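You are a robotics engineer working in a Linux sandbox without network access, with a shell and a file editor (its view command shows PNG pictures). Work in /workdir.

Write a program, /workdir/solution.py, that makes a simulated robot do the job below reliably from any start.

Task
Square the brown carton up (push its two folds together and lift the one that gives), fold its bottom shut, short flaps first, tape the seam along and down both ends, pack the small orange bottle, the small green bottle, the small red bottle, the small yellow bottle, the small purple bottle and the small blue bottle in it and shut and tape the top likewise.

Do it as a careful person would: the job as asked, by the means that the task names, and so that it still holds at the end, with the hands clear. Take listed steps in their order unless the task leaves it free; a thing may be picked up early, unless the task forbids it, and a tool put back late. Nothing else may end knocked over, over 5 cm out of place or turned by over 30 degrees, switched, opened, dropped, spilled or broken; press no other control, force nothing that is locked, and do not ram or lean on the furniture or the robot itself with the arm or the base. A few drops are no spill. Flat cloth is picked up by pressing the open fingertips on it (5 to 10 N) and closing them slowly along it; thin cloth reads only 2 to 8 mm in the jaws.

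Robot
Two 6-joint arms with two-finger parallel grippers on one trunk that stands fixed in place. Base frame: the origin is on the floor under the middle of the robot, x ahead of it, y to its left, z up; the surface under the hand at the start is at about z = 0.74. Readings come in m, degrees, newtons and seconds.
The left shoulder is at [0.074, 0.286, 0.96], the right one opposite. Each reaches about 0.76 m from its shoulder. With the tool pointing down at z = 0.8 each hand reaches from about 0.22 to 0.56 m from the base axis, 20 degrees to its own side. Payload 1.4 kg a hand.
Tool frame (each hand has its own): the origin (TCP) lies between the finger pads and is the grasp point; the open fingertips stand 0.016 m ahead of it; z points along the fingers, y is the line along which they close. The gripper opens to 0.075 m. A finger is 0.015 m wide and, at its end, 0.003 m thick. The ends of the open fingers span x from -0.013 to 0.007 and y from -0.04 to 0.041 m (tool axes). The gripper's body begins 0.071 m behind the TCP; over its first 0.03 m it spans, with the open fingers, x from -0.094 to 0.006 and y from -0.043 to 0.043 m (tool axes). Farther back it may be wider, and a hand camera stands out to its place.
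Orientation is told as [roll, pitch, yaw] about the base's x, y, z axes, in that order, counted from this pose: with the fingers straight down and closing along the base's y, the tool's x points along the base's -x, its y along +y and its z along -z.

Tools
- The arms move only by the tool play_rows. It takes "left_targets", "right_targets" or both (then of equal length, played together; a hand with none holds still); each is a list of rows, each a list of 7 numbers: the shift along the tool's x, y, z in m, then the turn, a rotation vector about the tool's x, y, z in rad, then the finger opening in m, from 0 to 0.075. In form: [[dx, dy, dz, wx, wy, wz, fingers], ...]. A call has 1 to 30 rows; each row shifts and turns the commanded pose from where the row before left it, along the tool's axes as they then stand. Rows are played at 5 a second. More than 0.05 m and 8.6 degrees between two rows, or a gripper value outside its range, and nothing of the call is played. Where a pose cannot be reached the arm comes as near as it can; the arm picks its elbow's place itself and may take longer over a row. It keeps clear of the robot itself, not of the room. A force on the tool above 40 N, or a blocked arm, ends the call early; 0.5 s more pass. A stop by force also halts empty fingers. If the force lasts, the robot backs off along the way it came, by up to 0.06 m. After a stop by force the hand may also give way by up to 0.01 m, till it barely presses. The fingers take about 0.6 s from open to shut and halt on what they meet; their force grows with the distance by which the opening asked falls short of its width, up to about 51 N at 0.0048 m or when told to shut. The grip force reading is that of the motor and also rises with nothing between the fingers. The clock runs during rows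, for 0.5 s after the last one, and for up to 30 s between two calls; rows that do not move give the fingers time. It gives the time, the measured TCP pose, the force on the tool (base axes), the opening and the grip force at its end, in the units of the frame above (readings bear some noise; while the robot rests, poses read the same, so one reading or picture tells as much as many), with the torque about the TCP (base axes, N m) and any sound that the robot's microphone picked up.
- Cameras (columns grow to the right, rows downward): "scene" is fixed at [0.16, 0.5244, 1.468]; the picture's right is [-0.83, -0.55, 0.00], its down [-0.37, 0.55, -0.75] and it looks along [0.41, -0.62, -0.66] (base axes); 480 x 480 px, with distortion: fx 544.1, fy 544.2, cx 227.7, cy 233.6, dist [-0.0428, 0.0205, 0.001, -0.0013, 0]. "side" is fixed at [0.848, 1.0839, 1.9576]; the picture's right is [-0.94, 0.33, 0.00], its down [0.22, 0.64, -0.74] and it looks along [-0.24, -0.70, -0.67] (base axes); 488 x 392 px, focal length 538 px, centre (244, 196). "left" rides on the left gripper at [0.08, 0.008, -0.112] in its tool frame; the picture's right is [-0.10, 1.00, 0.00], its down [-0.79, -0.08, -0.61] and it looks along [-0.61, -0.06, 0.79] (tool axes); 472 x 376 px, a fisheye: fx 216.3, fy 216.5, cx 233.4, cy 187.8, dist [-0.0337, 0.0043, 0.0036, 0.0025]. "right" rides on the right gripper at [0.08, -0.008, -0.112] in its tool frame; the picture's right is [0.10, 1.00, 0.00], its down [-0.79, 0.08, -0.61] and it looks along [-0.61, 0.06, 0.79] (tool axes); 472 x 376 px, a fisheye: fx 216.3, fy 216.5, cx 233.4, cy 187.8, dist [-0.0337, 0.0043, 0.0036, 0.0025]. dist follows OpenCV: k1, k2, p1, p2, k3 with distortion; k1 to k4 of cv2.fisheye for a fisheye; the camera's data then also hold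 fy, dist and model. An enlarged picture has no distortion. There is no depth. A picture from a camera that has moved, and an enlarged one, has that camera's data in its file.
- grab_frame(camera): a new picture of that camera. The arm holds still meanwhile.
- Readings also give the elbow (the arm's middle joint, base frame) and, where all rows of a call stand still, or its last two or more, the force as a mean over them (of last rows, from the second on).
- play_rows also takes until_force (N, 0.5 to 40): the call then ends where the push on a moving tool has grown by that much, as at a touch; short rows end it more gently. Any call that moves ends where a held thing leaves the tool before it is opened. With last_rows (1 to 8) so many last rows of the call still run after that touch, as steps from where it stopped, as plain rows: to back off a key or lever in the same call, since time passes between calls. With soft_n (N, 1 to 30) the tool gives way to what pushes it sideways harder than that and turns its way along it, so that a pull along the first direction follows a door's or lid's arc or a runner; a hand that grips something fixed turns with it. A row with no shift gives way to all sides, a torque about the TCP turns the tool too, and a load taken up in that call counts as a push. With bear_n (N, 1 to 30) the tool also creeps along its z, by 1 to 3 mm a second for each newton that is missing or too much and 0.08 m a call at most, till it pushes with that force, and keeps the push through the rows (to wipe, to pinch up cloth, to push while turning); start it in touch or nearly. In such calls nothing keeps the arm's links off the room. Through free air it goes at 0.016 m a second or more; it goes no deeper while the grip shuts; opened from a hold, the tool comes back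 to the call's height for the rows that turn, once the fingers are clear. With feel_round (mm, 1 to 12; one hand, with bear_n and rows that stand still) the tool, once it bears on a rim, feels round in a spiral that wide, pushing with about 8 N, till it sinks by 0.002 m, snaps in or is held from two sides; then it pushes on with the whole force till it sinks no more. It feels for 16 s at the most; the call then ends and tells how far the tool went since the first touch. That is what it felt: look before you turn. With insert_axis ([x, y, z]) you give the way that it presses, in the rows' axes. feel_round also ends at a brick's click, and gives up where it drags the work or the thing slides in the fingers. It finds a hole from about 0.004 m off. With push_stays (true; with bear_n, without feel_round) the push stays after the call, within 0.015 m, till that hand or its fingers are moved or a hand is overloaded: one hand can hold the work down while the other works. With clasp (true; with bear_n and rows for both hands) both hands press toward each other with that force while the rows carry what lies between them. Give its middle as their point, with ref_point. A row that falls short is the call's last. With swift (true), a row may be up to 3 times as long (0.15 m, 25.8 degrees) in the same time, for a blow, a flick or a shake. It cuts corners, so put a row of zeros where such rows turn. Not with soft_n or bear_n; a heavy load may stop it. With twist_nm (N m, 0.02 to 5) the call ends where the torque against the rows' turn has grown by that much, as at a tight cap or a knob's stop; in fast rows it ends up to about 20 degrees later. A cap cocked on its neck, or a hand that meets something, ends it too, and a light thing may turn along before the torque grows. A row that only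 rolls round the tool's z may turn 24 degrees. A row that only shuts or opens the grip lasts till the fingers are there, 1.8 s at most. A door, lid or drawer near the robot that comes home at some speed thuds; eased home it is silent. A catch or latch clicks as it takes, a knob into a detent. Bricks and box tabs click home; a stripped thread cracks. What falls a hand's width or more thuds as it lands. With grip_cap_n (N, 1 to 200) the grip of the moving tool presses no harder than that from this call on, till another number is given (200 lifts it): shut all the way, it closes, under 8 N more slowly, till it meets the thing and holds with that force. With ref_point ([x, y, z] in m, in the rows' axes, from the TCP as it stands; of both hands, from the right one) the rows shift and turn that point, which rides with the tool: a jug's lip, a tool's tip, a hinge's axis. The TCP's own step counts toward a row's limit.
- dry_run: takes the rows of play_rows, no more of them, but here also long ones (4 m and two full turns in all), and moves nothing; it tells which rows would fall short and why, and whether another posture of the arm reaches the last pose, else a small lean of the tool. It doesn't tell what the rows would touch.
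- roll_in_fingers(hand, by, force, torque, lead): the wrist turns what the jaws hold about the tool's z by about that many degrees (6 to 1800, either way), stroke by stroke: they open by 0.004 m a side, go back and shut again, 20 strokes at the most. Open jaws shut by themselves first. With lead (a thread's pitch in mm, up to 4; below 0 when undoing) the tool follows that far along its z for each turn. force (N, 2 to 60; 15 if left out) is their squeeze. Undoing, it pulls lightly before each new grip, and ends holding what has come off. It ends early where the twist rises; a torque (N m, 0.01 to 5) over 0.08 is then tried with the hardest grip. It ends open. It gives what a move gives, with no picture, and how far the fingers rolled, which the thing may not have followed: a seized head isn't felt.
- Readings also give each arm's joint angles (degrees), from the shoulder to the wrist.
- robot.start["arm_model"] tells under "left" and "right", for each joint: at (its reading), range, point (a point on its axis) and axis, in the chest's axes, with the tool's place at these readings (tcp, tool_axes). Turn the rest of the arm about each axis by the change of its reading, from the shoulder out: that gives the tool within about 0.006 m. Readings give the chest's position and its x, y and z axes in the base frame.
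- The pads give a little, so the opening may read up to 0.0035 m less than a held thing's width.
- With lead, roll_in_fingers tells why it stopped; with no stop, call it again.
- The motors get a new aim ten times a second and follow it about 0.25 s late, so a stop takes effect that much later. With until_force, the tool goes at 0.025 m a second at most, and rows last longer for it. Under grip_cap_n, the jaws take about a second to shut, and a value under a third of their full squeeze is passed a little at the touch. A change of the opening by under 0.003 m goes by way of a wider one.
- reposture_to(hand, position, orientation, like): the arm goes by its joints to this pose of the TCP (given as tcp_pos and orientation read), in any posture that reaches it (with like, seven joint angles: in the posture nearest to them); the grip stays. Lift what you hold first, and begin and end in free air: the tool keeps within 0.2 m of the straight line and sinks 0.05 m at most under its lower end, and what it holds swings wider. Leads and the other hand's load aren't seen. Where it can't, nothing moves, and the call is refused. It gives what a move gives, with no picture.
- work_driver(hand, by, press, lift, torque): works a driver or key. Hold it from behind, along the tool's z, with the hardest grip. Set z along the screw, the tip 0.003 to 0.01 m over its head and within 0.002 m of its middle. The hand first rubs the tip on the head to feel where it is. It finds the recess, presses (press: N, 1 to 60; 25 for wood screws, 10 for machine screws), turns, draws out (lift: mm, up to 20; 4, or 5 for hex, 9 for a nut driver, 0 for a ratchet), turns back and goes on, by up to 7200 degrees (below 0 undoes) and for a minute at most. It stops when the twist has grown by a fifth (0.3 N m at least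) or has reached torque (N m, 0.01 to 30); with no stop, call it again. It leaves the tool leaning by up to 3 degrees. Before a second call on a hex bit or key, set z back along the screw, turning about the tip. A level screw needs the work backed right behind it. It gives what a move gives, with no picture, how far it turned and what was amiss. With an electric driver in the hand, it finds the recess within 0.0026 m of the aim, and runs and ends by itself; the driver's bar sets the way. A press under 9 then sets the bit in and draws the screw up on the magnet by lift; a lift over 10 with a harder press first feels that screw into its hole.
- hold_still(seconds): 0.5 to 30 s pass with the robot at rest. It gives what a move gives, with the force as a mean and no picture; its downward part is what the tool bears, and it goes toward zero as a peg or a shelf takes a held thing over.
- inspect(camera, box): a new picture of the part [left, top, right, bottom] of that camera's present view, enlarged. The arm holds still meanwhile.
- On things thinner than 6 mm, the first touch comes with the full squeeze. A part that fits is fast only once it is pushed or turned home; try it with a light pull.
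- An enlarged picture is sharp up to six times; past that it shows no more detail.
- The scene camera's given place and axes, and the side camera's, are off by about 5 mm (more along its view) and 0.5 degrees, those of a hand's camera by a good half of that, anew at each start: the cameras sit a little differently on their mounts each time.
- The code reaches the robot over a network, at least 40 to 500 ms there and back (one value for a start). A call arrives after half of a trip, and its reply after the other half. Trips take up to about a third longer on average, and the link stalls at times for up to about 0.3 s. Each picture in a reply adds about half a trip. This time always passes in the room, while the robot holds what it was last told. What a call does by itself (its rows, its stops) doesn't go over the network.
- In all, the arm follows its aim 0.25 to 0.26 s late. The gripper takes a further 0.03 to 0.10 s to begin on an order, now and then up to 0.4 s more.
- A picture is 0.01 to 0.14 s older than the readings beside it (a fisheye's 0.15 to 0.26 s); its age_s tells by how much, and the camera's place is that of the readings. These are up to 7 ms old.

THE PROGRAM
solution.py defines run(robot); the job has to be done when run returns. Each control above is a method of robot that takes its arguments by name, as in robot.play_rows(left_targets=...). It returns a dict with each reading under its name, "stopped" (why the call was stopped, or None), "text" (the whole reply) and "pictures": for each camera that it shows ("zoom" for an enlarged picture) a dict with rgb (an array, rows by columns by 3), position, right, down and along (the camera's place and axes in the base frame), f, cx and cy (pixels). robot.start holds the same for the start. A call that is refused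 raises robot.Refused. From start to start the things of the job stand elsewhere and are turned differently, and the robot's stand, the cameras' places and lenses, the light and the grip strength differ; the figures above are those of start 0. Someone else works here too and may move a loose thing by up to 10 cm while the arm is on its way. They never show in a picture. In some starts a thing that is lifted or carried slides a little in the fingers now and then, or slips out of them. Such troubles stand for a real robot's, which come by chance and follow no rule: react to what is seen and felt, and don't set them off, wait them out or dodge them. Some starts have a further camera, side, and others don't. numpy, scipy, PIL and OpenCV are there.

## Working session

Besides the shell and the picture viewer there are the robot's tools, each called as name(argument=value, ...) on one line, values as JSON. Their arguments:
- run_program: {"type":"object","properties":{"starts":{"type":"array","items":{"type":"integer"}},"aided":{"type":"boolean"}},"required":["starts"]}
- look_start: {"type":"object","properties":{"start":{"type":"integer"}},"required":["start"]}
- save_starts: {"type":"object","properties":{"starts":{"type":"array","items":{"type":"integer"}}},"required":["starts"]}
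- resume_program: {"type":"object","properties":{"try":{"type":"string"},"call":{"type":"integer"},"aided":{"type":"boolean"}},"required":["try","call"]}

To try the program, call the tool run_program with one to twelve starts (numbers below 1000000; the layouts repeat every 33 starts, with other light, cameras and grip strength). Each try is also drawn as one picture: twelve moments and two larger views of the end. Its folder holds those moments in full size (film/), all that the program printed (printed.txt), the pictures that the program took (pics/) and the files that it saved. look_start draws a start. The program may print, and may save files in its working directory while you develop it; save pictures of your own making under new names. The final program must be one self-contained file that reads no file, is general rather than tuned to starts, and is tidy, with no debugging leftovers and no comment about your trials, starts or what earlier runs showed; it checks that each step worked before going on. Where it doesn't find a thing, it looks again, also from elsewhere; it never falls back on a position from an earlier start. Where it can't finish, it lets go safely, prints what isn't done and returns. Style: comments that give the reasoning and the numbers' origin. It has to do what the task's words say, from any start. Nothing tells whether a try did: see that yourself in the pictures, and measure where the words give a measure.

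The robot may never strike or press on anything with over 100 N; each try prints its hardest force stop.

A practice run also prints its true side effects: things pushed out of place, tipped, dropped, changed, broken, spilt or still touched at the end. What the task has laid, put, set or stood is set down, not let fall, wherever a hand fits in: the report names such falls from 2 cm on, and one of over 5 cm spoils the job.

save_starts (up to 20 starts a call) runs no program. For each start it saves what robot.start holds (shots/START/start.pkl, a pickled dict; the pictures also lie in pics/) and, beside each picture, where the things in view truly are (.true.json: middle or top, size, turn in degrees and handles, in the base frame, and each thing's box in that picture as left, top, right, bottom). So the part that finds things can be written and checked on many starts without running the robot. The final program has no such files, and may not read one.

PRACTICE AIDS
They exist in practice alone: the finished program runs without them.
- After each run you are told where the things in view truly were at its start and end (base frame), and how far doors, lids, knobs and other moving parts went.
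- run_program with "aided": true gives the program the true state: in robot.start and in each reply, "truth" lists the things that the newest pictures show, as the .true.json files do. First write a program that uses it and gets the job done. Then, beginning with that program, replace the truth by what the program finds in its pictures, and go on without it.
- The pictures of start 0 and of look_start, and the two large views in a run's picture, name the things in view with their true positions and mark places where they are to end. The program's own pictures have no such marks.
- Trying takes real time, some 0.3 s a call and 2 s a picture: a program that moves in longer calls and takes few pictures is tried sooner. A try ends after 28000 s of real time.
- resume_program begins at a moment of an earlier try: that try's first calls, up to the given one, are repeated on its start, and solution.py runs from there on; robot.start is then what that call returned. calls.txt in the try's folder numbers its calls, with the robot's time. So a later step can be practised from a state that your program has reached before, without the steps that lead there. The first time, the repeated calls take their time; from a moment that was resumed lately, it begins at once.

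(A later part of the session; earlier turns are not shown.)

```bash
cd /workdir; cat src/base.py
```

```text
import numpy as np
import cv2
from scipy.spatial.transform import Rotation

TABLE = 0.74
HANDS = ("left", "right")
SIDE = {"left": 1.0, "right": -1.0}
OPEN = 0.075
X, Y, Z = np.eye(3)
DOWN = np.diag([-1.0, 1.0, -1.0])


def vec(*a):
    return np.array(a, float)


def unit(v):
    v = np.asarray(v, float)
    return v / np.linalg.norm(v)


def rot(axis, deg):
    return Rotation.from_rotvec(unit(axis) * np.radians(deg)).as_matrix()


def pose(p, R=None):
    T = np.eye(4)
    T[:3, 3] = p
    if R is not None:
        T[:3, :3] = R
    return T


def inv(T):
    return pose(-T[:3, :3].T @ T[:3, 3], T[:3, :3].T)


def apply(T, P):
    return np.asarray(P, float) @ T[:3, :3].T + T[:3, 3]


def shifted(T, d):
    return pose(T[:3, 3] + d, T[:3, :3])


def turned(T, point, axis, deg):
    R = rot(axis, deg)
    return pose(point + R @ (T[:3, 3] - point), R @ T[:3, :3])


def axes(z, x=None, y=None):
    z = unit(z)
    if y is None:
        y = unit(np.cross(z, x))
        return np.column_stack([np.cross(y, z), y, z])
    x = unit(np.cross(y, z))
    return np.column_stack([x, np.cross(z, x), z])


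def rotvec(R):
    return Rotation.from_matrix(R).as_rotvec()


def blend(A, B, s):
    w = rotvec(A[:3, :3].T @ B[:3, :3])
    return pose((1 - s) * A[:3, 3] + s * B[:3, 3], A[:3, :3] @ Rotation.from_rotvec(s * w).as_matrix())


def gap(A, B):
    return np.linalg.norm(A[:3, 3] - B[:3, 3]), np.degrees(np.linalg.norm(rotvec(A[:3, :3].T @ B[:3, :3])))


def wrap(deg):
    return (deg + 180.0) % 360.0 - 180.0


def cosd(a):
    return np.cos(np.radians(a))


def sind(a):
    return np.sin(np.radians(a))


def atan2d(a, b):
    return np.degrees(np.arctan2(a, b))


# Arm lengths, from the joint points in robot.start["arm_model"].
UPPER, FORE, WRIST, FORE_BEND = 0.264, 0.2523, 0.074, 13.76
WRIST_TO_TCP = vec(0.044, 0.0, 0.1665)
LIMITS = np.array([[-148, 173], [-88, 118], [16, 175], [-88, 88], [2, 178], [-118, 118]], float)
TIP = vec(0.0, 0.0, 0.016)


def ik(hand, T):
    s = SIDE[hand]
    R = T[:3, :3]
    w = T[:3, 3] - R @ WRIST_TO_TCP - vec(0.06, 0.3 * s, 0.96)
    az = atan2d(w[1], w[0])
    out, nrm = vec(cosd(az), sind(az), 0), vec(-sind(az), cosd(az), 0)
    z = R[:, 2]
    elev = atan2d(z[2], z @ out)
    if elev > 90:
        elev -= 360
    side = np.degrees(np.arcsin(np.clip(z @ nrm, -1, 1)))
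    r, h = w @ out - 0.02 - WRIST * cosd(elev), w[2] - WRIST * sind(elev)
    c = (r * r + h * h - UPPER ** 2 - FORE ** 2) / (2 * UPPER * FORE)
    bend = np.degrees(np.arccos(np.clip(c, -1, 1)))
    up = atan2d(h, r) + atan2d(FORE * sind(bend), UPPER + FORE * cosd(bend))
    j2, j3 = 90 - up, bend + FORE_BEND
    x0 = sind(elev) * out - cosd(elev) * Z
    roll = atan2d(np.cross(x0, R[:, 0]) @ z, x0 @ R[:, 0])
    return vec(-s * az, j2, j3 - 300 * max(c - 1, 0), 90 - j2 - j3 - elev, 90 + s * side, -s * roll)


def fk(hand, q, points=False):
    s = SIDE[hand]
    az = -s * q[0]
    out, nrm = vec(cosd(az), sind(az), 0), vec(-sind(az), cosd(az), 0)
    def way(e):
        return cosd(e) * out + sind(e) * Z
    elev = 90 - q[1] - q[2] - q[3]
    sh = vec(0.06, 0.3 * s, 0.96) + 0.02 * out
    el = sh + UPPER * way(90 - q[1])
    wr = el + FORE * way(90 + FORE_BEND - q[1] - q[2])
    w = wr + WRIST * way(elev)
    side = s * (q[4] - 90)
    z = cosd(side) * way(elev) + sind(side) * nrm
    x0 = way(elev - 90)
    x = cosd(q[5]) * x0 - s * sind(q[5]) * np.cross(z, x0)
    R = np.column_stack([x, np.cross(z, x), z])
    T = pose(w + R @ WRIST_TO_TCP, R)
    return (T, np.array([sh, el, wr, w])) if points else T


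def margin(hand, T):
    """How many degrees the joints are from their limits. A wrist near the shoulder's axis counts as a limit too."""
    q, aside = ik(hand, T), np.hypot(*(apply(T, -WRIST_TO_TCP)[:2] - (0.06, 0.3 * SIDE[hand])))
    return min((q - LIMITS[:, 0]).min(), (LIMITS[:, 1] - q).min(), 400 * (aside - 0.12))


def body(hand, T, opening=0.0, held=()):
    """Balls (centres, radii) that cover the hand and the arm."""
    balls = [(-0.044, 0, z, 0.031) for z in (-0.11, -0.14, -0.17)] + [(0.08, 0.008 * SIDE[hand], -0.112, 0.016)]
    balls += [(x, 0, -0.122, 0.008) for x in (0.02, 0.05)]
    for s in (-1, 1):
        for x, z, r in ((0.0, 0.012, 0.004), (-0.005, -0.01, 0.008), (-0.007, -0.04, 0.012), (-0.03, -0.035, 0.011), (-0.06, -0.058, 0.012)):
            balls.append((x, s * (opening / 2 + 0.5 * r), z, r))
        balls += [(x, s * (0.045 - opening / 4), -0.085, 0.016) for x in (-0.01, -0.044, -0.078)]
    balls = np.array([*balls, *held])
    shoulder, elbow, wrist, centre = fk(hand, ik(hand, T), True)[1]
    across = unit(np.cross(shoulder - vec(0.06, 0.3 * SIDE[hand], 0.96), Z))
    knee = elbow + 0.06 * rot(across, 90 - FORE_BEND) @ unit(wrist - elbow)
    motor = centre + 0.066 * np.cross(across, unit(centre - wrist))
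    arm = np.vstack([np.linspace(wrist, motor, 3)[1:], np.linspace(wrist, knee, 6), np.linspace(elbow, shoulder, 5)[:3]])
    return np.vstack([apply(T, balls[:, :3]), arm]), np.r_[balls[:, 3], np.full(len(arm), 0.036)]


def tool(back, left, yaw):
    """The tool's axes when it is turned by yaw and its wrist then leans back (to the robot) and to the left."""
    return Rotation.from_rotvec(np.radians([-left, -back, 0])).as_matrix() @ rot(Z, yaw) @ DOWN


# The table, the plate that the arms stand on, and the mast between them.
FIXED = [(pose(vec(0.7, 0, TABLE - 0.1)), vec(0.5, 1, 0.1)), (pose(vec(0, 0, 0.88)), vec(0.145, 0.45, 0.03)),
         (pose(vec(0, 0, 1.3)), vec(0.06, 0.06, 0.5))]


def room(balls, solids):
    """The least distance between balls and boxes (pose, half sizes)."""
    least = 1.0
    for T, half in solids:
        d = np.abs(apply(inv(T), balls[0])) - half
        least = min(least, (np.linalg.norm(np.maximum(d, 0), axis=1) + np.minimum(d.max(1), 0) - balls[1]).min())
    return least


def apart(a, b):
    return (np.linalg.norm(a[0][:, None] - b[0], axis=2) - a[1][:, None] - b[1]).min()


def at(p, R, ref=TIP):
    """The tool pose that has the tool's point ref at p."""
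    return pose(np.asarray(p, float) - R @ ref, R)


def project(cam, P):
    d = np.asarray(P, float) - cam["position"]
    x, y, z = d @ cam["right"], d @ cam["down"], d @ cam["along"]
    if cam.get("model") == "fisheye":
        r = np.maximum(np.hypot(x, y), 1e-9)
        t, k = np.arctan2(r, z), cam["dist"]
        s = t * (1 + k[0] * t ** 2 + k[1] * t ** 4 + k[2] * t ** 6 + k[3] * t ** 8) / r
        a, b = x * s, y * s
    else:
        z = np.maximum(z, 1e-3)
        a, b = x / z, y / z
        if cam.get("model") == "radial":
            k1, k2, p1, p2, k3 = cam["dist"]
            r2 = a * a + b * b
            s = 1 + k1 * r2 + k2 * r2 ** 2 + k3 * r2 ** 3
            a, b = a * s + 2 * p1 * a * b + p2 * (r2 + 2 * a * a), b * s + p1 * (r2 + 2 * b * b) + 2 * p2 * a * b
    return np.stack([cam["f"] * a + cam["cx"], cam.get("fy", cam["f"]) * b + cam["cy"]], -1)


# Joint stiffness (N m / rad) and the lag that friction causes (degrees), from command against reading.
STIFF = vec(80, 80, 80, 10, 10, 10)
LAG = vec(0.37, 1.05, 0.95, 1.15, 0.9, 0.7)
CREEP = vec(6, 10, 8, 3, 4, 2.5)
STRIDE = vec(4.5, 4, 5, 7, 7, 7.5)
NONE = np.zeros(3)


def jacobian(hand, q, ref=TIP):
    T, (shoulder, elbow, wrist, centre) = fk(hand, q, True)
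    s, p = SIDE[hand], apply(T, ref)
    across = vec(sind(s * q[0]), cosd(q[0]), 0)
    turns = np.array([-s * Z, across, across, across, s * np.cross(unit(centre - wrist), across), -s * T[:3, 2]])
    return np.cross(turns, p - np.array([vec(0.06, 0.3 * s, 0), shoulder, elbow, wrist, centre, centre])).T


class Trouble(Exception):
    """A step did not work."""


class Arms:
    def __init__(self, robot):
        self.robot = robot
        self.last = robot.start if "left_tcp_pos" in robot.start else robot.hold_still(seconds=0.5)
        self.cmd, self.goal, self.push, self.lead, self.trim = {}, {}, {}, {}, {}
        self.grip = {h: OPEN if self.width(h) > 0.07 else 0.0 for h in HANDS}
        self.solids = []
        self.sag = {h: np.zeros(6) for h in HANDS}
        self.off = {h: np.zeros(6) for h in HANDS}
        self.load = {h: (0.0, NONE) for h in HANDS}
        self.point = {h: TIP for h in HANDS}
        self.held = {h: np.zeros((0, 4)) for h in HANDS}
        for h in HANDS:
            self.rebase(h)

    def rebase(self, hand):
        self.cmd[hand] = self.goal[hand] = self.read(hand)
        self.push[hand], self.trim[hand], self.lead[hand] = NONE, NONE, np.zeros(6)

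    def read(self, hand):
        R = Rotation.from_euler("xyz", self.last[hand + "_orientation"], degrees=True).as_matrix() @ DOWN
        return fk(hand, ik(hand, pose(self.last[hand + "_tcp_pos"], R)) + self.off[hand])

    def correct(self, hand, off):
        """Takes a new estimate of how far the joints truly are from their readings; the arm stays where it is."""
        self.goal[hand] = fk(hand, ik(hand, self.goal[hand]) + off - self.off[hand])
        self.off[hand] = off

    def tip(self, hand):
        return apply(self.read(hand), self.point[hand])

    def miss(self, hand):
        return apply(self.goal[hand], self.point[hand]) - self.tip(hand)

    def width(self, hand):
        return self.last[hand + "_grip_width"]

    def force(self, hand):
        return np.array(self.last.get(hand + "_mean force", self.last[hand + "_ft_force"]))

    def command(self, hand, T, push):
        q = ik(hand, T)
        step = q - ik(hand, self.goal[hand])
        if np.abs(step).max() > 1e-6:
            self.lead[hand] = np.clip(step / 0.2 * CREEP, -LAG, LAG)
        self.goal[hand], self.push[hand] = T, push
        weight, middle = self.load[hand]
        torque = jacobian(hand, q, self.point[hand]).T @ push + jacobian(hand, q, middle)[2] * weight
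        aim = ik(hand, shifted(T, self.trim[hand])) - self.off[hand] + self.lead[hand] + self.sag[hand] + np.degrees(torque / STIFF)
        return fk(hand, np.clip(aim, *LIMITS.T))

    def parted(self, aims):
        """The robot refuses commands that bring the arms within 12 mm, though a hand that presses never gets there."""
        for _ in range(4):
            (a, ra), (b, rb) = (body(h, aims.get(h, self.cmd[h]), self.grip[h]) for h in HANDS)
            lack = 0.014 + ra[:, None] + rb - np.linalg.norm(a[:, None] - b, axis=2)
            i, j = np.unravel_index(lack.argmax(), lack.shape)
            if lack[i, j] < 0.001:
                break
            self.parting = max(getattr(self, "parting", 0), lack[i, j])  # DBG
            aims = {h: shifted(T, SIDE[h] * unit(a[i] - b[j]) * lack[i, j] / len(aims)) for h, T in aims.items()}
        return aims

    def eased(self, hand, path):
        """Draws a long last row out, so that the arm does not swing past its end and stick there."""
        before, (T, opening, push) = path[-2][0] if len(path) > 1 else self.goal[hand], path[-1]
        step = np.abs(ik(hand, T) - ik(hand, before)).max()
        shares = (0.5, 0.78, 0.92, 1) if step > 2.5 else (0.55, 0.85, 1) if step > 0.8 else (1,)
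        return path[:-1] + [(blend(before, T, s), opening, push) for s in shares]

    def play(self, paths, **options):
        """paths: {hand: [(pose, opening, push), ...]}, one entry a row."""
        rows, paths = {h: [] for h in paths}, {h: self.eased(h, p) for h, p in paths.items()}
        for h, p in paths.items():  # DBG
            T = min((r[0] for r in p), key=lambda T: margin(h, T))  # DBG
            if margin(h, T) < -1: print("   limit", h, ik(h, T).round())  # DBG
        for i in range(max(len(p) for p in paths.values())):
            aims = {}
            for h, path in paths.items():
                T, self.grip[h], push = path[min(i, len(path) - 1)]
                aims[h] = self.command(h, T, push)
            aims = self.parted(aims)
            parts = 1 + int(max((gap(self.cmd[h], aims[h]) / vec(0.049, 8.5)).max() for h in paths))
            for h in paths:
                for T in [blend(self.cmd[h], aims[h], (k + 1) / parts) for k in range(parts)]:
                    D = inv(self.cmd[h]) @ T
                    rows[h].append([float(a) for a in (*D[:3, 3], *rotvec(D[:3, :3]), self.grip[h])])
                    self.cmd[h] = T
        if getattr(self, 'parting', 0): print('   parted', self.robot.n + 1, round(self.parting * 1000)); self.parting = 0  # DBG
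        for first in range(0, len(rows[h]), 30):
            self.last = self.robot.play_rows(**{h + "_targets": r[first:first + 30] for h, r in rows.items()}, **options)
            if self.last["stopped"] or "out of reach" in self.last["text"]:
                print("!!", self.last["time_s"], str(self.last["stopped"])[:95], [l[:6] + l[50:] for l in self.last["text"].split("\n") if "reach" in l])  # DBG
                for h in paths:
                    self.rebase(h)
                raise Trouble("an arm was stopped")

    def path(self, hand, goals=None, grip=None, push=NONE, speed=0.15, spin=40.0):
        T, poses, F = self.goal[hand], [], pose(self.point[hand])
        for G in [T] if goals is None else [goals] if isinstance(goals, np.ndarray) else goals:
            d, a = gap(T, G)
            n = 1 + int(max(d / (0.2 * speed), a / (0.2 * spin), 0 if poses else np.linalg.norm(push - self.push[hand]) / 3))
            poses += [blend(T @ F, G @ F, (i + 1) / n) @ inv(F) for i in range(n)]
            T = G
        pushes = np.linspace(self.push[hand], push, len(poses) + 1)[1:]
        return [(T, self.grip[hand] if grip is None else grip, f) for T, f in zip(poses, pushes)]

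    def swing(self, hand, G, grip=None):
        a, b = ik(hand, self.goal[hand]), ik(hand, G)
        n = 1 + int(max((gap(self.goal[hand], G) / vec(0.035, 7)).max(), np.abs(a - b).max() / 7))
        return [(fk(hand, q), self.grip[hand] if grip is None else grip, NONE) for q in np.linspace(a, b, n + 1)[1:]]

    def freedom(self, hand, opening):
        """A function that tells how far a pose is from the things, from the other arm and from the joints' limits."""
        other = HANDS[hand == "left"]
        # A hand that presses is commanded well beyond its true place, and the robot guards the commanded place too.
        arm = [np.concatenate(both) for both in zip(*(body(other, T[other], self.grip[other], self.held[other]) for T in (self.goal, self.cmd)))]

        def free(T):
            balls = body(hand, T, opening, self.held[hand])
            return vec(room(balls, self.solids), room(balls, FIXED), apart(balls, arm) - 0.01, margin(hand, T) / 250)

        return free

    def travel(self, hand, G, grip=None):
        """Goes to G through free air, by a short detour that keeps clear of the things and the other arm."""
        S, self.trim[hand] = self.goal[hand], NONE
        free = self.freedom(hand, self.grip[hand])
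        ends, chance = [(T, free(T) - 0.003) for T in (S, G)], np.random.default_rng(0)
        first, last = ik(hand, S), ik(hand, G)

        def way(via):
            stops = [first, *via, last]
            return [fk(hand, q) for a, b in zip(stops, stops[1:]) for q in np.linspace(a, b, int(1.99 + np.abs((a - b) / STRIDE).max()))[1:]] or [G]

        def cost(via, bound):
            length, lack = np.linalg.norm(np.diff([first, *via, last], axis=0) / STRIDE, axis=1).sum(), 0.0
            for T in sorted(way(via), key=lambda T: chance.random()):
                # Close to the two ends no more room is asked for than they have themselves.
                lack = max(lack, (np.min([f + 0.25 * gap(T, E)[0] for E, f in ends], axis=0).clip(max=0.025) - free(T)).max())
                if length + 5000 * lack > bound:
                    break
            return length + 5000 * lack, lack, via

        def exits(T):
            ways = [ik(hand, shifted(T, d)) for d in (NONE, -0.06 * T[:3, 2], 0.06 * Z, 0.13 * Z, 0.1 * Z - 0.06 * T[:3, 2])]
            return [(q, q - vec(outward, 0, 0, 0, 0, 0)) for outward in (0, 25, 50) for q in ways]

        best = (1e9,)
        for via in [p + q[::-1] for p in exits(S) for q in exits(G)]:
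            best = min(best, cost(np.array(via), best[0]), key=lambda c: c[0])
        for n in range(600):
            if best[1] < n * 1e-5:
                break
            best = min(best, cost(best[2] + chance.normal(size=6) * STRIDE * chance.choice((0.5, 1.5, 4)) * chance.choice(2, (4, 1)), best[0]), key=lambda c: c[0])
        if best[1] > 0.004: print("   tight travel", hand, round(best[1] * 1000), [(f * 1000).round() for _, f in ends])  # DBG
        rows = [(T, self.grip[hand], NONE) for T in way(best[2])]
        self.play({hand: rows if grip is None else self.eased(hand, rows) + [(G, grip, NONE)]})
        self.learn(hand)

    def move(self, hand, goals=None, **how):
        return self.play({hand: self.path(hand, goals, **how)})

    def both(self, left, right, pushes=(NONE, NONE), grips=(None, None), **how):
        return self.play({h: self.path(h, G, g, f, **how) for h, G, g, f in zip(HANDS, (left, right), grips, pushes)})

    def follow(self, paths, *steered):
        """Plays the paths, then adds to the steered hands' aim what they have stayed short of it."""
        self.play(paths)
        for h in steered:
            self.trim[h] = np.clip(self.trim[h] + 0.7 * self.miss(h), -0.025, 0.025)

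    def fingers(self, hand, opening, **options):
        return self.play({hand: [(self.goal[hand], opening, self.push[hand])]}, **options)

    def learn(self, hand):
        """After a move through free air: what the joints have stayed off their goal is their sag in this posture."""
        e = ik(hand, self.goal[hand]) - ik(hand, self.read(hand))
        self.sag[hand] = np.clip(self.sag[hand] + 0.7 * e, -3, 3)
        return e

    def settle(self, hand, within=0.002):
        for _ in range(3):
            e = self.learn(hand)
            if np.linalg.norm(self.miss(hand)) < within:
                return
            self.lead[hand] = np.where(np.abs(e) > 0.15 * vec(1, 1, 1, 2, 2, 4), np.sign(e) * LAG, 0.5 * self.lead[hand])
            self.fingers(hand, self.grip[hand])
```

```bash
cd /workdir; cat src/see.py src/dbg.py src/gun.py
```

```text
# The carton: half the inner length and width, the walls' height, the flaps' depth and the card's thickness.
LONG, WIDE, HIGH, FLAP, CARD = 0.08, 0.055, 0.125, 0.055, 0.0035


def panels(square=90.0, upper=(0, 0, 0, 0), lower=(0, 0, 0, 0)):
    """The carton's 12 panels as (pose, half sizes), seen from the middle of its upper rim.

    x runs along the seam. square is the angle between the walls; the flaps go in the order +x, -x, +y, -y.
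    """
    across, out = vec(cosd(square), sind(square), 0), []
    for k, (middle, along) in enumerate(((LONG * X, across), (-LONG * X, -across), (WIDE * across, -X), (-WIDE * across, X))):
        half, drop = (WIDE, CARD) if k < 2 else (LONG, 0.0)
        wall = pose(middle - HIGH / 2 * Z, axes(Z, x=along))
        out.append((wall @ pose(-CARD / 2 * Y), vec(half, CARD / 2, HIGH / 2 - drop)))
        for s, fold in ((1, upper[k]), (-1, lower[k])):
            hinge = wall @ pose(s * (HIGH / 2 - drop) * Z, rot(X, -s * fold))
            out.append((hinge @ pose(vec(0, -CARD / 2, s * FLAP / 2)), vec(half - CARD, CARD / 2, FLAP / 2)))
    return out


def placed(T, solids):
    return [(T @ S, half) for S, half in solids]


def ramp(a, low, high):
    return np.clip((a - low) / (high - low), 0, 1)


def sample(image, q):
    q = (q - 0.5).astype(np.float32)
    return cv2.remap(image, q[..., 0], q[..., 1], cv2.INTER_LINEAR)


def sorted_out(cam):
    """Adds to a picture its log brightness, where it shows card, and where it shows anything but the dark hands."""
    r, g, b = np.log(cv2.GaussianBlur(cam["rgb"].astype(np.float32), (0, 0), 0.7) + 3).transpose(2, 0, 1)
    card = ramp(r - g, 0.05, 0.2) * ramp(r - g, 0.45, 0.36) * ramp(np.abs(g - b - 0.08 - 1.25 * (r - g)), 0.25, 0.15)
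    dark = cv2.morphologyEx(np.uint8((g < np.log(70)) & (r - b < 0.25)), cv2.MORPH_OPEN, np.ones((5, 5)))
    return dict(cam, light=g, card=card, clear=np.float32(1 - cv2.dilate(dark, np.ones((5, 5)), borderValue=1)))


def first_hit(eye, P, solids):
    """For the rays from eye through P: how far they go, and which solid they meet."""
    rays = (P - eye) / np.linalg.norm(P - eye, axis=1, keepdims=True)
    depth = np.full((len(solids), len(P)), 9.0)
    for d, (T, half) in zip(depth, solids):
        ends = (np.array([-half, half])[:, None] - apply(inv(T), eye)) / (rays @ T[:3, :3] + 1e-12)
        near, far = ends.min(0).max(1), ends.max(0).min(1)
        d[(near < far) & (near > 0)] = near[(near < far) & (near > 0)]
    return depth.min(0), depth.argmin(0)


# Points along the edges of a panel's two faces, in shares of its half sizes, and the edges' directions.
EDGES = np.array([(s, face, end, 1, 0, 0) for s in np.linspace(-0.9, 0.9, 10) for face in (-1, 1) for end in (-1, 1)] +
                 [(end, face, s, 0, 0, 1) for s in np.linspace(-0.85, 0.85, 7) for face in (-1, 1) for end in (-1, 1)])


def edge_points(solids):
    return np.vstack([apply(T, EDGES[:, :3] * half) for T, half in solids])


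def edge_offsets(cam, solids, reach):
    """Looks for the solids' edges in a picture: which points show, their normals, how far off they lie, how surely."""
    P, eye = edge_points(solids), cam["position"]
    far = np.linalg.norm(P - eye, axis=1)
    aside = np.cross(P - eye, np.vstack([EDGES[:, 3:] @ T[:3, :3].T for T, _ in solids]))
    aside *= (1.5 * far / cam["f"] / (np.linalg.norm(aside, axis=1) + 1e-9))[:, None]
    (da, a), (db, b) = first_hit(eye, P - aside, solids), first_hit(eye, P + aside, solids)
    facing = np.array([T[:3, 1] for T, _ in solids])
    outline = (db > 8) * 1.0 - (da > 8)
    inner = (np.maximum(da, db) < 8) & (a != b) & ((np.abs(da - db) > 0.03) | (np.abs((facing[a] * facing[b]).sum(1)) < 0.8))
    shown = np.flatnonzero(((outline != 0) | inner & (reach < 3)) & (first_hit(eye, P, solids)[0] > far - 0.001))
    q, outline = project(cam, P[shown]), outline[shown, None]
    normal = project(cam, (P + aside)[shown]) - q
    normal /= np.linalg.norm(normal, axis=1, keepdims=True) + 1e-9
    steps = np.arange(-2.5 * reach, 2.5 * reach + 0.1, 0.5)

    def across(image, shift):
        return sample(cam[image], q[:, None] + (steps[:, None] + shift) * normal[:, None])

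    edge = np.where(outline, ramp(outline * (across("card", -1.2) - across("card", 1.2)), 0.2, 0.8),
                    0.5 * ramp(np.abs(across("light", -1) - across("light", 1)), 0.08, 0.4))
    edge = edge ** 2 * across("clear", 0) * np.exp(-0.5 * (steps / reach) ** 2)
    total = edge.sum(1)
    seen = (outline[:, 0] != 0) & (across("clear", 0).min(1) > 0.5)
    return shown, normal, edge @ steps / (total + 1e-9), total / (total + 0.7), seen


CAMERAS = ("scene",) + HANDS


def nudged(T, e):
    """T, shifted by e[:3] (cm) and turned about its own origin by e[3:] (degrees)."""
    return pose(T[:3, 3] + e[:3] / 100, Rotation.from_rotvec(np.radians(e[3:6])).as_matrix() @ T[:3, :3])


class Sight:
    """Keeps track of the carton, and of how far the three cameras are from where they are said to be."""

    def __init__(self, arms):
        self.arms = arms
        self.rim, self.angles = np.eye(4), np.zeros(9)
        self.scene_off = np.zeros(6)
        self.doubt = np.diag(np.r_[np.full(6, 0.5), np.full(12, 1.5)] ** 2)

    def solids(self, change=np.zeros(15)):
        a = self.angles + change[6:]
        return placed(nudged(self.rim, change), panels(a[0], a[1:5], a[5:]))

    def corrected(self, name, cam, change=np.zeros(6)):
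        if name in HANDS:
            q = ik(name, self.arms.read(name))
            M = fk(name, q + change) @ inv(fk(name, q - self.arms.off[name]))
        else:
            M = nudged(pose(cam["position"]), self.scene_off + change) @ pose(-np.asarray(cam["position"]))
        return dict(cam, position=apply(M, cam["position"]), **{k: M[:3, :3] @ cam[k] for k in ("right", "down", "along")})

    def picture(self, name):
        return sorted_out(self.arms.robot.grab_frame(camera=name)["pictures"][name])

    def look(self, *names, shift=1.5, turn=6.0, angles=(4, 4, 4, 4, 4, 1, 1, 1, 1), lift=0.1):
        """Fits the carton to new pictures. The numbers say how far it may be from the last estimate (cm, degrees)."""
        if MOCK: self.arms.solids = self.solids(); self.arms.robot.n += len(names); return 1.0  # DBG
        views = {n: self.picture(n) for n in names}
        prior = np.diag(np.r_[shift, shift, lift, 5 * lift, 5 * lift, turn, angles, np.zeros(18)] ** 2 + 1e-6)
        # An arm's error changes with its posture and with the play in its joints.
        prior[15:, 15:] = self.doubt + np.diag(np.r_[np.zeros(6), np.tile(vec(0.3, 0.3, 0.3, 0.8, 0.8, 0.8), 2)] ** 2 * np.repeat([n in names for n in CAMERAS], 6))
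        prior, x = np.linalg.inv(prior), np.zeros(33)
        for reach in (14, 10, 7, 5, 3.5, 2.5, 1.8, 1.3):
            solids = self.solids(x[:15])
            P = edge_points(solids)
            moved = [edge_points(self.solids(x[:15] + 0.05 * k)) for k in np.eye(15)]
            H, g, cams, good = prior.copy(), -prior @ x, {}, []
            for name, view in views.items():
                own = slice(15 + 6 * CAMERAS.index(name), 21 + 6 * CAMERAS.index(name))
                cam = cams[name] = self.corrected(name, view, x[own])
                i, normal, offset, weight, seen = edge_offsets(cam, solids, reach)
                q, J = project(cam, P[i]), np.zeros((33, len(i)))
                J[:15] = [((project(cam, M[i]) - q) * normal).sum(1) / 0.05 for M in moved]
                J[own] = [((project(self.corrected(name, view, x[own] + 0.05 * k), P[i]) - q) * normal).sum(1) / 0.05 for k in np.eye(6)]
                good.append((weight[seen] > 0.4).sum() / (seen.sum() + 5))
                weight = weight / (1 + reach) ** 2
                H, g = H + J * weight @ J.T, g + J * weight @ offset
            x = x + np.linalg.solve(H, g)
        self.rim, self.angles = nudged(self.rim, x), self.angles + x[6:15]
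        self.scene_off, self.doubt = self.scene_off + x[15:21], np.linalg.inv(H)[15:, 15:]
        for h, change in zip(HANDS, x[21:].reshape(2, 6)):
            self.arms.correct(h, self.arms.off[h] + change)
        self.arms.solids = self.solids()
        report(self, cams, good)  # DBG
        return max(good)


# ---- practice helpers ----
import pickle, time
np.set_printoptions(precision=4, suppress=True, linewidth=200)
TRUTH = {}
def truth(r):
    for t in r.get('truth', []): TRUTH.pop(t['name'], None); TRUTH[t['name']] = t
    return {t['name']: t for t in r.get('truth', [])}
def zoom(robot, cam, P, half=0.15):
    c = robot.start['pictures'].get(cam) if cam in ('scene', 'side') else None
    if c is None:
        c = CAMS.get(cam) if cam in ('scene', 'side') else None
    if c is None:
        c = CAMS[cam] = robot.grab_frame(camera=cam)['pictures'][cam]
    q = project(c, P); h = c['f'] * half / np.linalg.norm(np.asarray(P) - c['position'])
    H, W = c['rgb'].shape[:2]
    q = np.clip(q, h, [W - h, H - h])
    r = robot.inspect(camera=cam, box=[int(max(q[0] - h, 0)), int(max(q[1] - h, 0)), int(min(q[0] + h, W)), int(min(q[1] + h, H))])
    return r
CAMS = {}
def state(A, tag='', hands=HANDS, r=None):
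    t = TRUTH
    s = '%s #%d' % (tag, A.robot.n)
    for h in hands:
        e = -A.miss(h) * 1000
        w = np.degrees(rotvec(A.read(h)[:3, :3] @ A.goal[h][:3, :3].T))
        s += ' | %s e(%.0f %.0f %.0f; %.0f %.0f %.0f) F(%.1f %.1f %.1f) w%.1f' % (h[0], *e, *w, *A.force(h), A.width(h) * 1000)
    c = truth(A.last).get('brown carton')
    if c: s += ' | C %s y%.0f t%.0f' % (c['centre'], c.get('yaw', 999), c.get('tilt', 999))
    for n, v in sorted(truth(A.last).items()):
        if 'wall' in n and ' W' not in s: s += ' W%.0f' % (180 - v['now'] if 'back' in n else v['now'])
        if 'flap' in n and abs(v['now']) > 2: s += ' %s%.0f' % (''.join(w[0] for w in n.split()[2:]).replace('bf', 'B').replace('tf', 'T'), v['now'])
    g = t.get('blue tape gun')
    if g and abs(g['centre'][2] - 0.769) > 0.001: s += ' | G %s y%.0f t%.0f' % (g['centre'], g['yaw'], g['tilt'])
    for l in A.last['text'].split('\n'):
        if not l.startswith(('left_', 'right_', 'chest', 'time_s', 'stop', 'left hand out', 'right hand out')) and 'joints allow' not in l: s += '\n      > ' + l
    print(s)
import os
RUNNO = int(os.path.basename(os.getcwd()).split('_')[0]) if '/runs/' in os.getcwd() else 0
STARTNO = int(os.getcwd().split('start')[-1].split('_')[0]) if RUNNO else 0
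VAR = STARTNO // 33 % 4
class Logged:
    def __init__(s, robot):
        s.r = robot; s.start = robot.start; s.Refused = robot.Refused; s.f = open('log.pkl', 'wb'); s.A = s.S = None; s.n = 0
    def __getattr__(s, name):
        def call(**k):
            r = getattr(s.r, name)(**k); s.n += 1
            truth(r)
            pickle.dump(dict(name=name, args=k, n=s.n, wall=time.time(), reply={a: b for a, b in r.items() if a != 'pictures'}, arms=s.A and {k: v for k, v in vars(s.A).items() if k not in ('robot', 'last')}, truth=TRUTH, sight=s.S and {k: v for k, v in vars(s.S).items() if k not in ('arms', 'views')}), s.f); s.f.flush()
            return r
        return call
def begin(robot, resume=None):
    import json, glob
    for f in glob.glob('/workdir/shots/%d/pics/*.true.json' % (STARTNO % 33)): truth({'truth': json.load(open(f))['things']})
    if STARTNO % 33 == 5: TRUTH['blue tape gun'] = dict(centre=[0.537, 0.359, 0.769], yaw=13, tilt=0)
    robot = Logged(robot); truth(robot.start); robot.A = Arms(robot); robot.S = Sight(robot.A)
    if resume:
        f = open(glob.glob('/workdir/runs/%03d_*/log.pkl' % resume[0])[0] if isinstance(resume[0], int) else '/workdir/runs/%s/log.pkl' % resume[0], 'rb')
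        while True:
            l = pickle.load(f)
            if l['n'] == resume[1]: break
        vars(robot.A).update(l['arms']); TRUTH.update(l['truth']); vars(robot.S).update(l.get('sight') or {}); robot.n = resume[1]
    return robot, robot.A
import sys, builtins
_out = open('out.txt', 'w') if RUNNO else sys.stdout
def print(*a, **k): builtins.print(*a, **k, file=_out, flush=True)
MOCK = False

def skew(): return ([90] + [180 - v['now'] if 'back' in n else v['now'] for n, v in TRUTH.items() if 'wall' in n])[-1]
def rim():
    c = TRUTH['brown carton']; R = rot(Z, c['yaw']); w = skew()
    return pose(c['centre'] + R @ vec(0.055 * cosd(w), 0.0018 + 0.055 * sind(w), 0.0625), R)
def report(S, cams, good):
    W = S.solids(); c = TRUTH.get('brown carton', dict(centre=NONE, yaw=0)); T = min((W[6][0], W[9][0]), key=lambda T: np.linalg.norm(T[:3, 3] - c['centre']))
    print('  look#%d %s q%s K(%.3f %.3f %.3f; %.0f) %s err(%.0f %.0f %.0f; %.0f)' % (S.arms.robot.n, ''.join(n[0] for n in cams), np.round(good, 2), *S.rim[:3, 3], atan2d(S.rim[1, 0], S.rim[0, 0]), ' '.join('%.0f' % a for a in S.angles), *(T[:3, 3] - c['centre']) * 1000, wrap(2 * (atan2d(T[1, 0], T[0, 0]) - c['yaw'])) / 2),
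          *[S.arms.off[n].round(1) for n in cams if n in HANDS])
    s = np.linspace(-1, 1, 9); o = np.ones(9); P = np.vstack([np.c_[s, -o, o], np.c_[o, -o, -s], np.c_[-s, -o, -o], np.c_[-o, -o, s]])
    for n, cam in cams.items():
        im = cam['rgb'][:, :, ::-1].copy()
        for T, h in W: cv2.polylines(im, [((project(cam, apply(T, P * h)) - .5) * 16).astype(np.int32)], True, (0, 255, 0), 1, cv2.LINE_AA, 4)
        cv2.imwrite('L%03d_%s.png' % (S.arms.robot.n, n), cv2.addWeighted(im, 0.45, cam['rgb'][:, :, ::-1].copy(), 0.55, 0))
def viewpoint(A, hand, P, normal, n=1500):
    rng = np.random.default_rng(1); free = A.freedom(hand, 0.075); best = (-9, ik(hand, A.goal[hand]))
    for i in range(n):
        q = np.clip(best[1] + rng.normal(size=6) * rng.choice([5, 15, 40]), *LIMITS.T); T = fk(hand, q); d = apply(T, vec(0.08, 0, -0.112)) - P
        v = -unit(d) @ T[:3, :3]
        s = min(unit(d) @ normal, 0.75) + 3 * min(v @ vec(-0.2, 0, 0.98) - 0.85, 0) - 2 * abs(np.linalg.norm(d) - 0.2)
        if s > best[0] and free(T).min() > 0.03: best = s, q
    return fk(hand, best[1])
def bottles(): return [(pose(vec(*t['centre'])), vec(0.021, 0.021, 0.054)) for n, t in TRUTH.items() if 'bottle' in n]


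# The tape gun as it lies on its side, seen from its middle: x runs from the handle to the roller, z up.
ROLL, ROLLER, ROLLER_RADIUS = vec(0.037, 0.009, 0), vec(0.142, -0.051, 0), 0.012
GUN_BALLS = np.array([(*(ROLL + 0.027 * vec(cosd(a), sind(a), 0)), 0.031) for a in range(0, 360, 60)] + [(0.1, -0.025, 0, 0.028)] +
                     [(0.138, -0.045, z, 0.016) for z in (-0.014, 0.014)] + [(x, -0.018, 0, 0.017) for x in (-0.05, -0.08, -0.11, -0.14)])
CARRY_GRIP = at(vec(-0.052, -0.018, -0.018), rot(Y, -25) @ DOWN)
WORK_GRIP = at(vec(-0.047, -0.018, -0.018), rot(Z, 180) @ DOWN)


def upright(s, z, lean, y=0.0):
    return at(vec(s, y, z), rot(Y, lean) @ np.column_stack([-Z, -X, Y]), ROLLER)


def take_gun(A, G, H):
    A.travel('left', shifted(G @ H, 0.07 * Z), 0.055); A.move('left', shifted(G @ H, 0.045 * Z), speed=0.06); A.settle('left')
    A.move('left', G @ H, speed=0.06); A.settle('left'); A.fingers('left', 0); state(A, 'gripped', ['left'])
    A.load['left'], A.held['left'] = (4.3, apply(inv(H), vec(0.02, 0, 0))), np.c_[apply(inv(H), GUN_BALLS[:, :3]), GUN_BALLS[:, 3]]
    A.move('left', shifted(G @ H, 0.03 * Z), speed=0.06); state(A, 'lifted', ['left'])


def put_gun(A, G, H):
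    A.move('left', shifted(G @ H, 0.03 * Z), speed=0.1); A.settle('left')
    A.move('left', G @ H, push=-4 * Z, speed=0.03)
    A.load['left'], A.held['left'], A.push['left'] = (0.0, NONE), (), NONE
    A.fingers('left', 0); A.fingers('left', 0.055); state(A, 'put', ['left'])
    A.move('left', shifted(G @ H, 0.07 * Z), speed=0.08)


def true_gun(robot):
    robot.grab_frame(camera='left')
    g = TRUTH.get('blue tape gun', dict(centre=[0.555, 0.315, 0.769], yaw=8)); print(g)
    return pose(vec(*g['centre']), rot(Z, g['yaw']))


def gun_solids(G):
    return placed(G, [(pose(vec(0.065, 0, 0)), vec(0.09, 0.063, 0.029)), (pose(vec(-0.09, -0.018, 0)), vec(0.064, 0.011, 0.016))])
```

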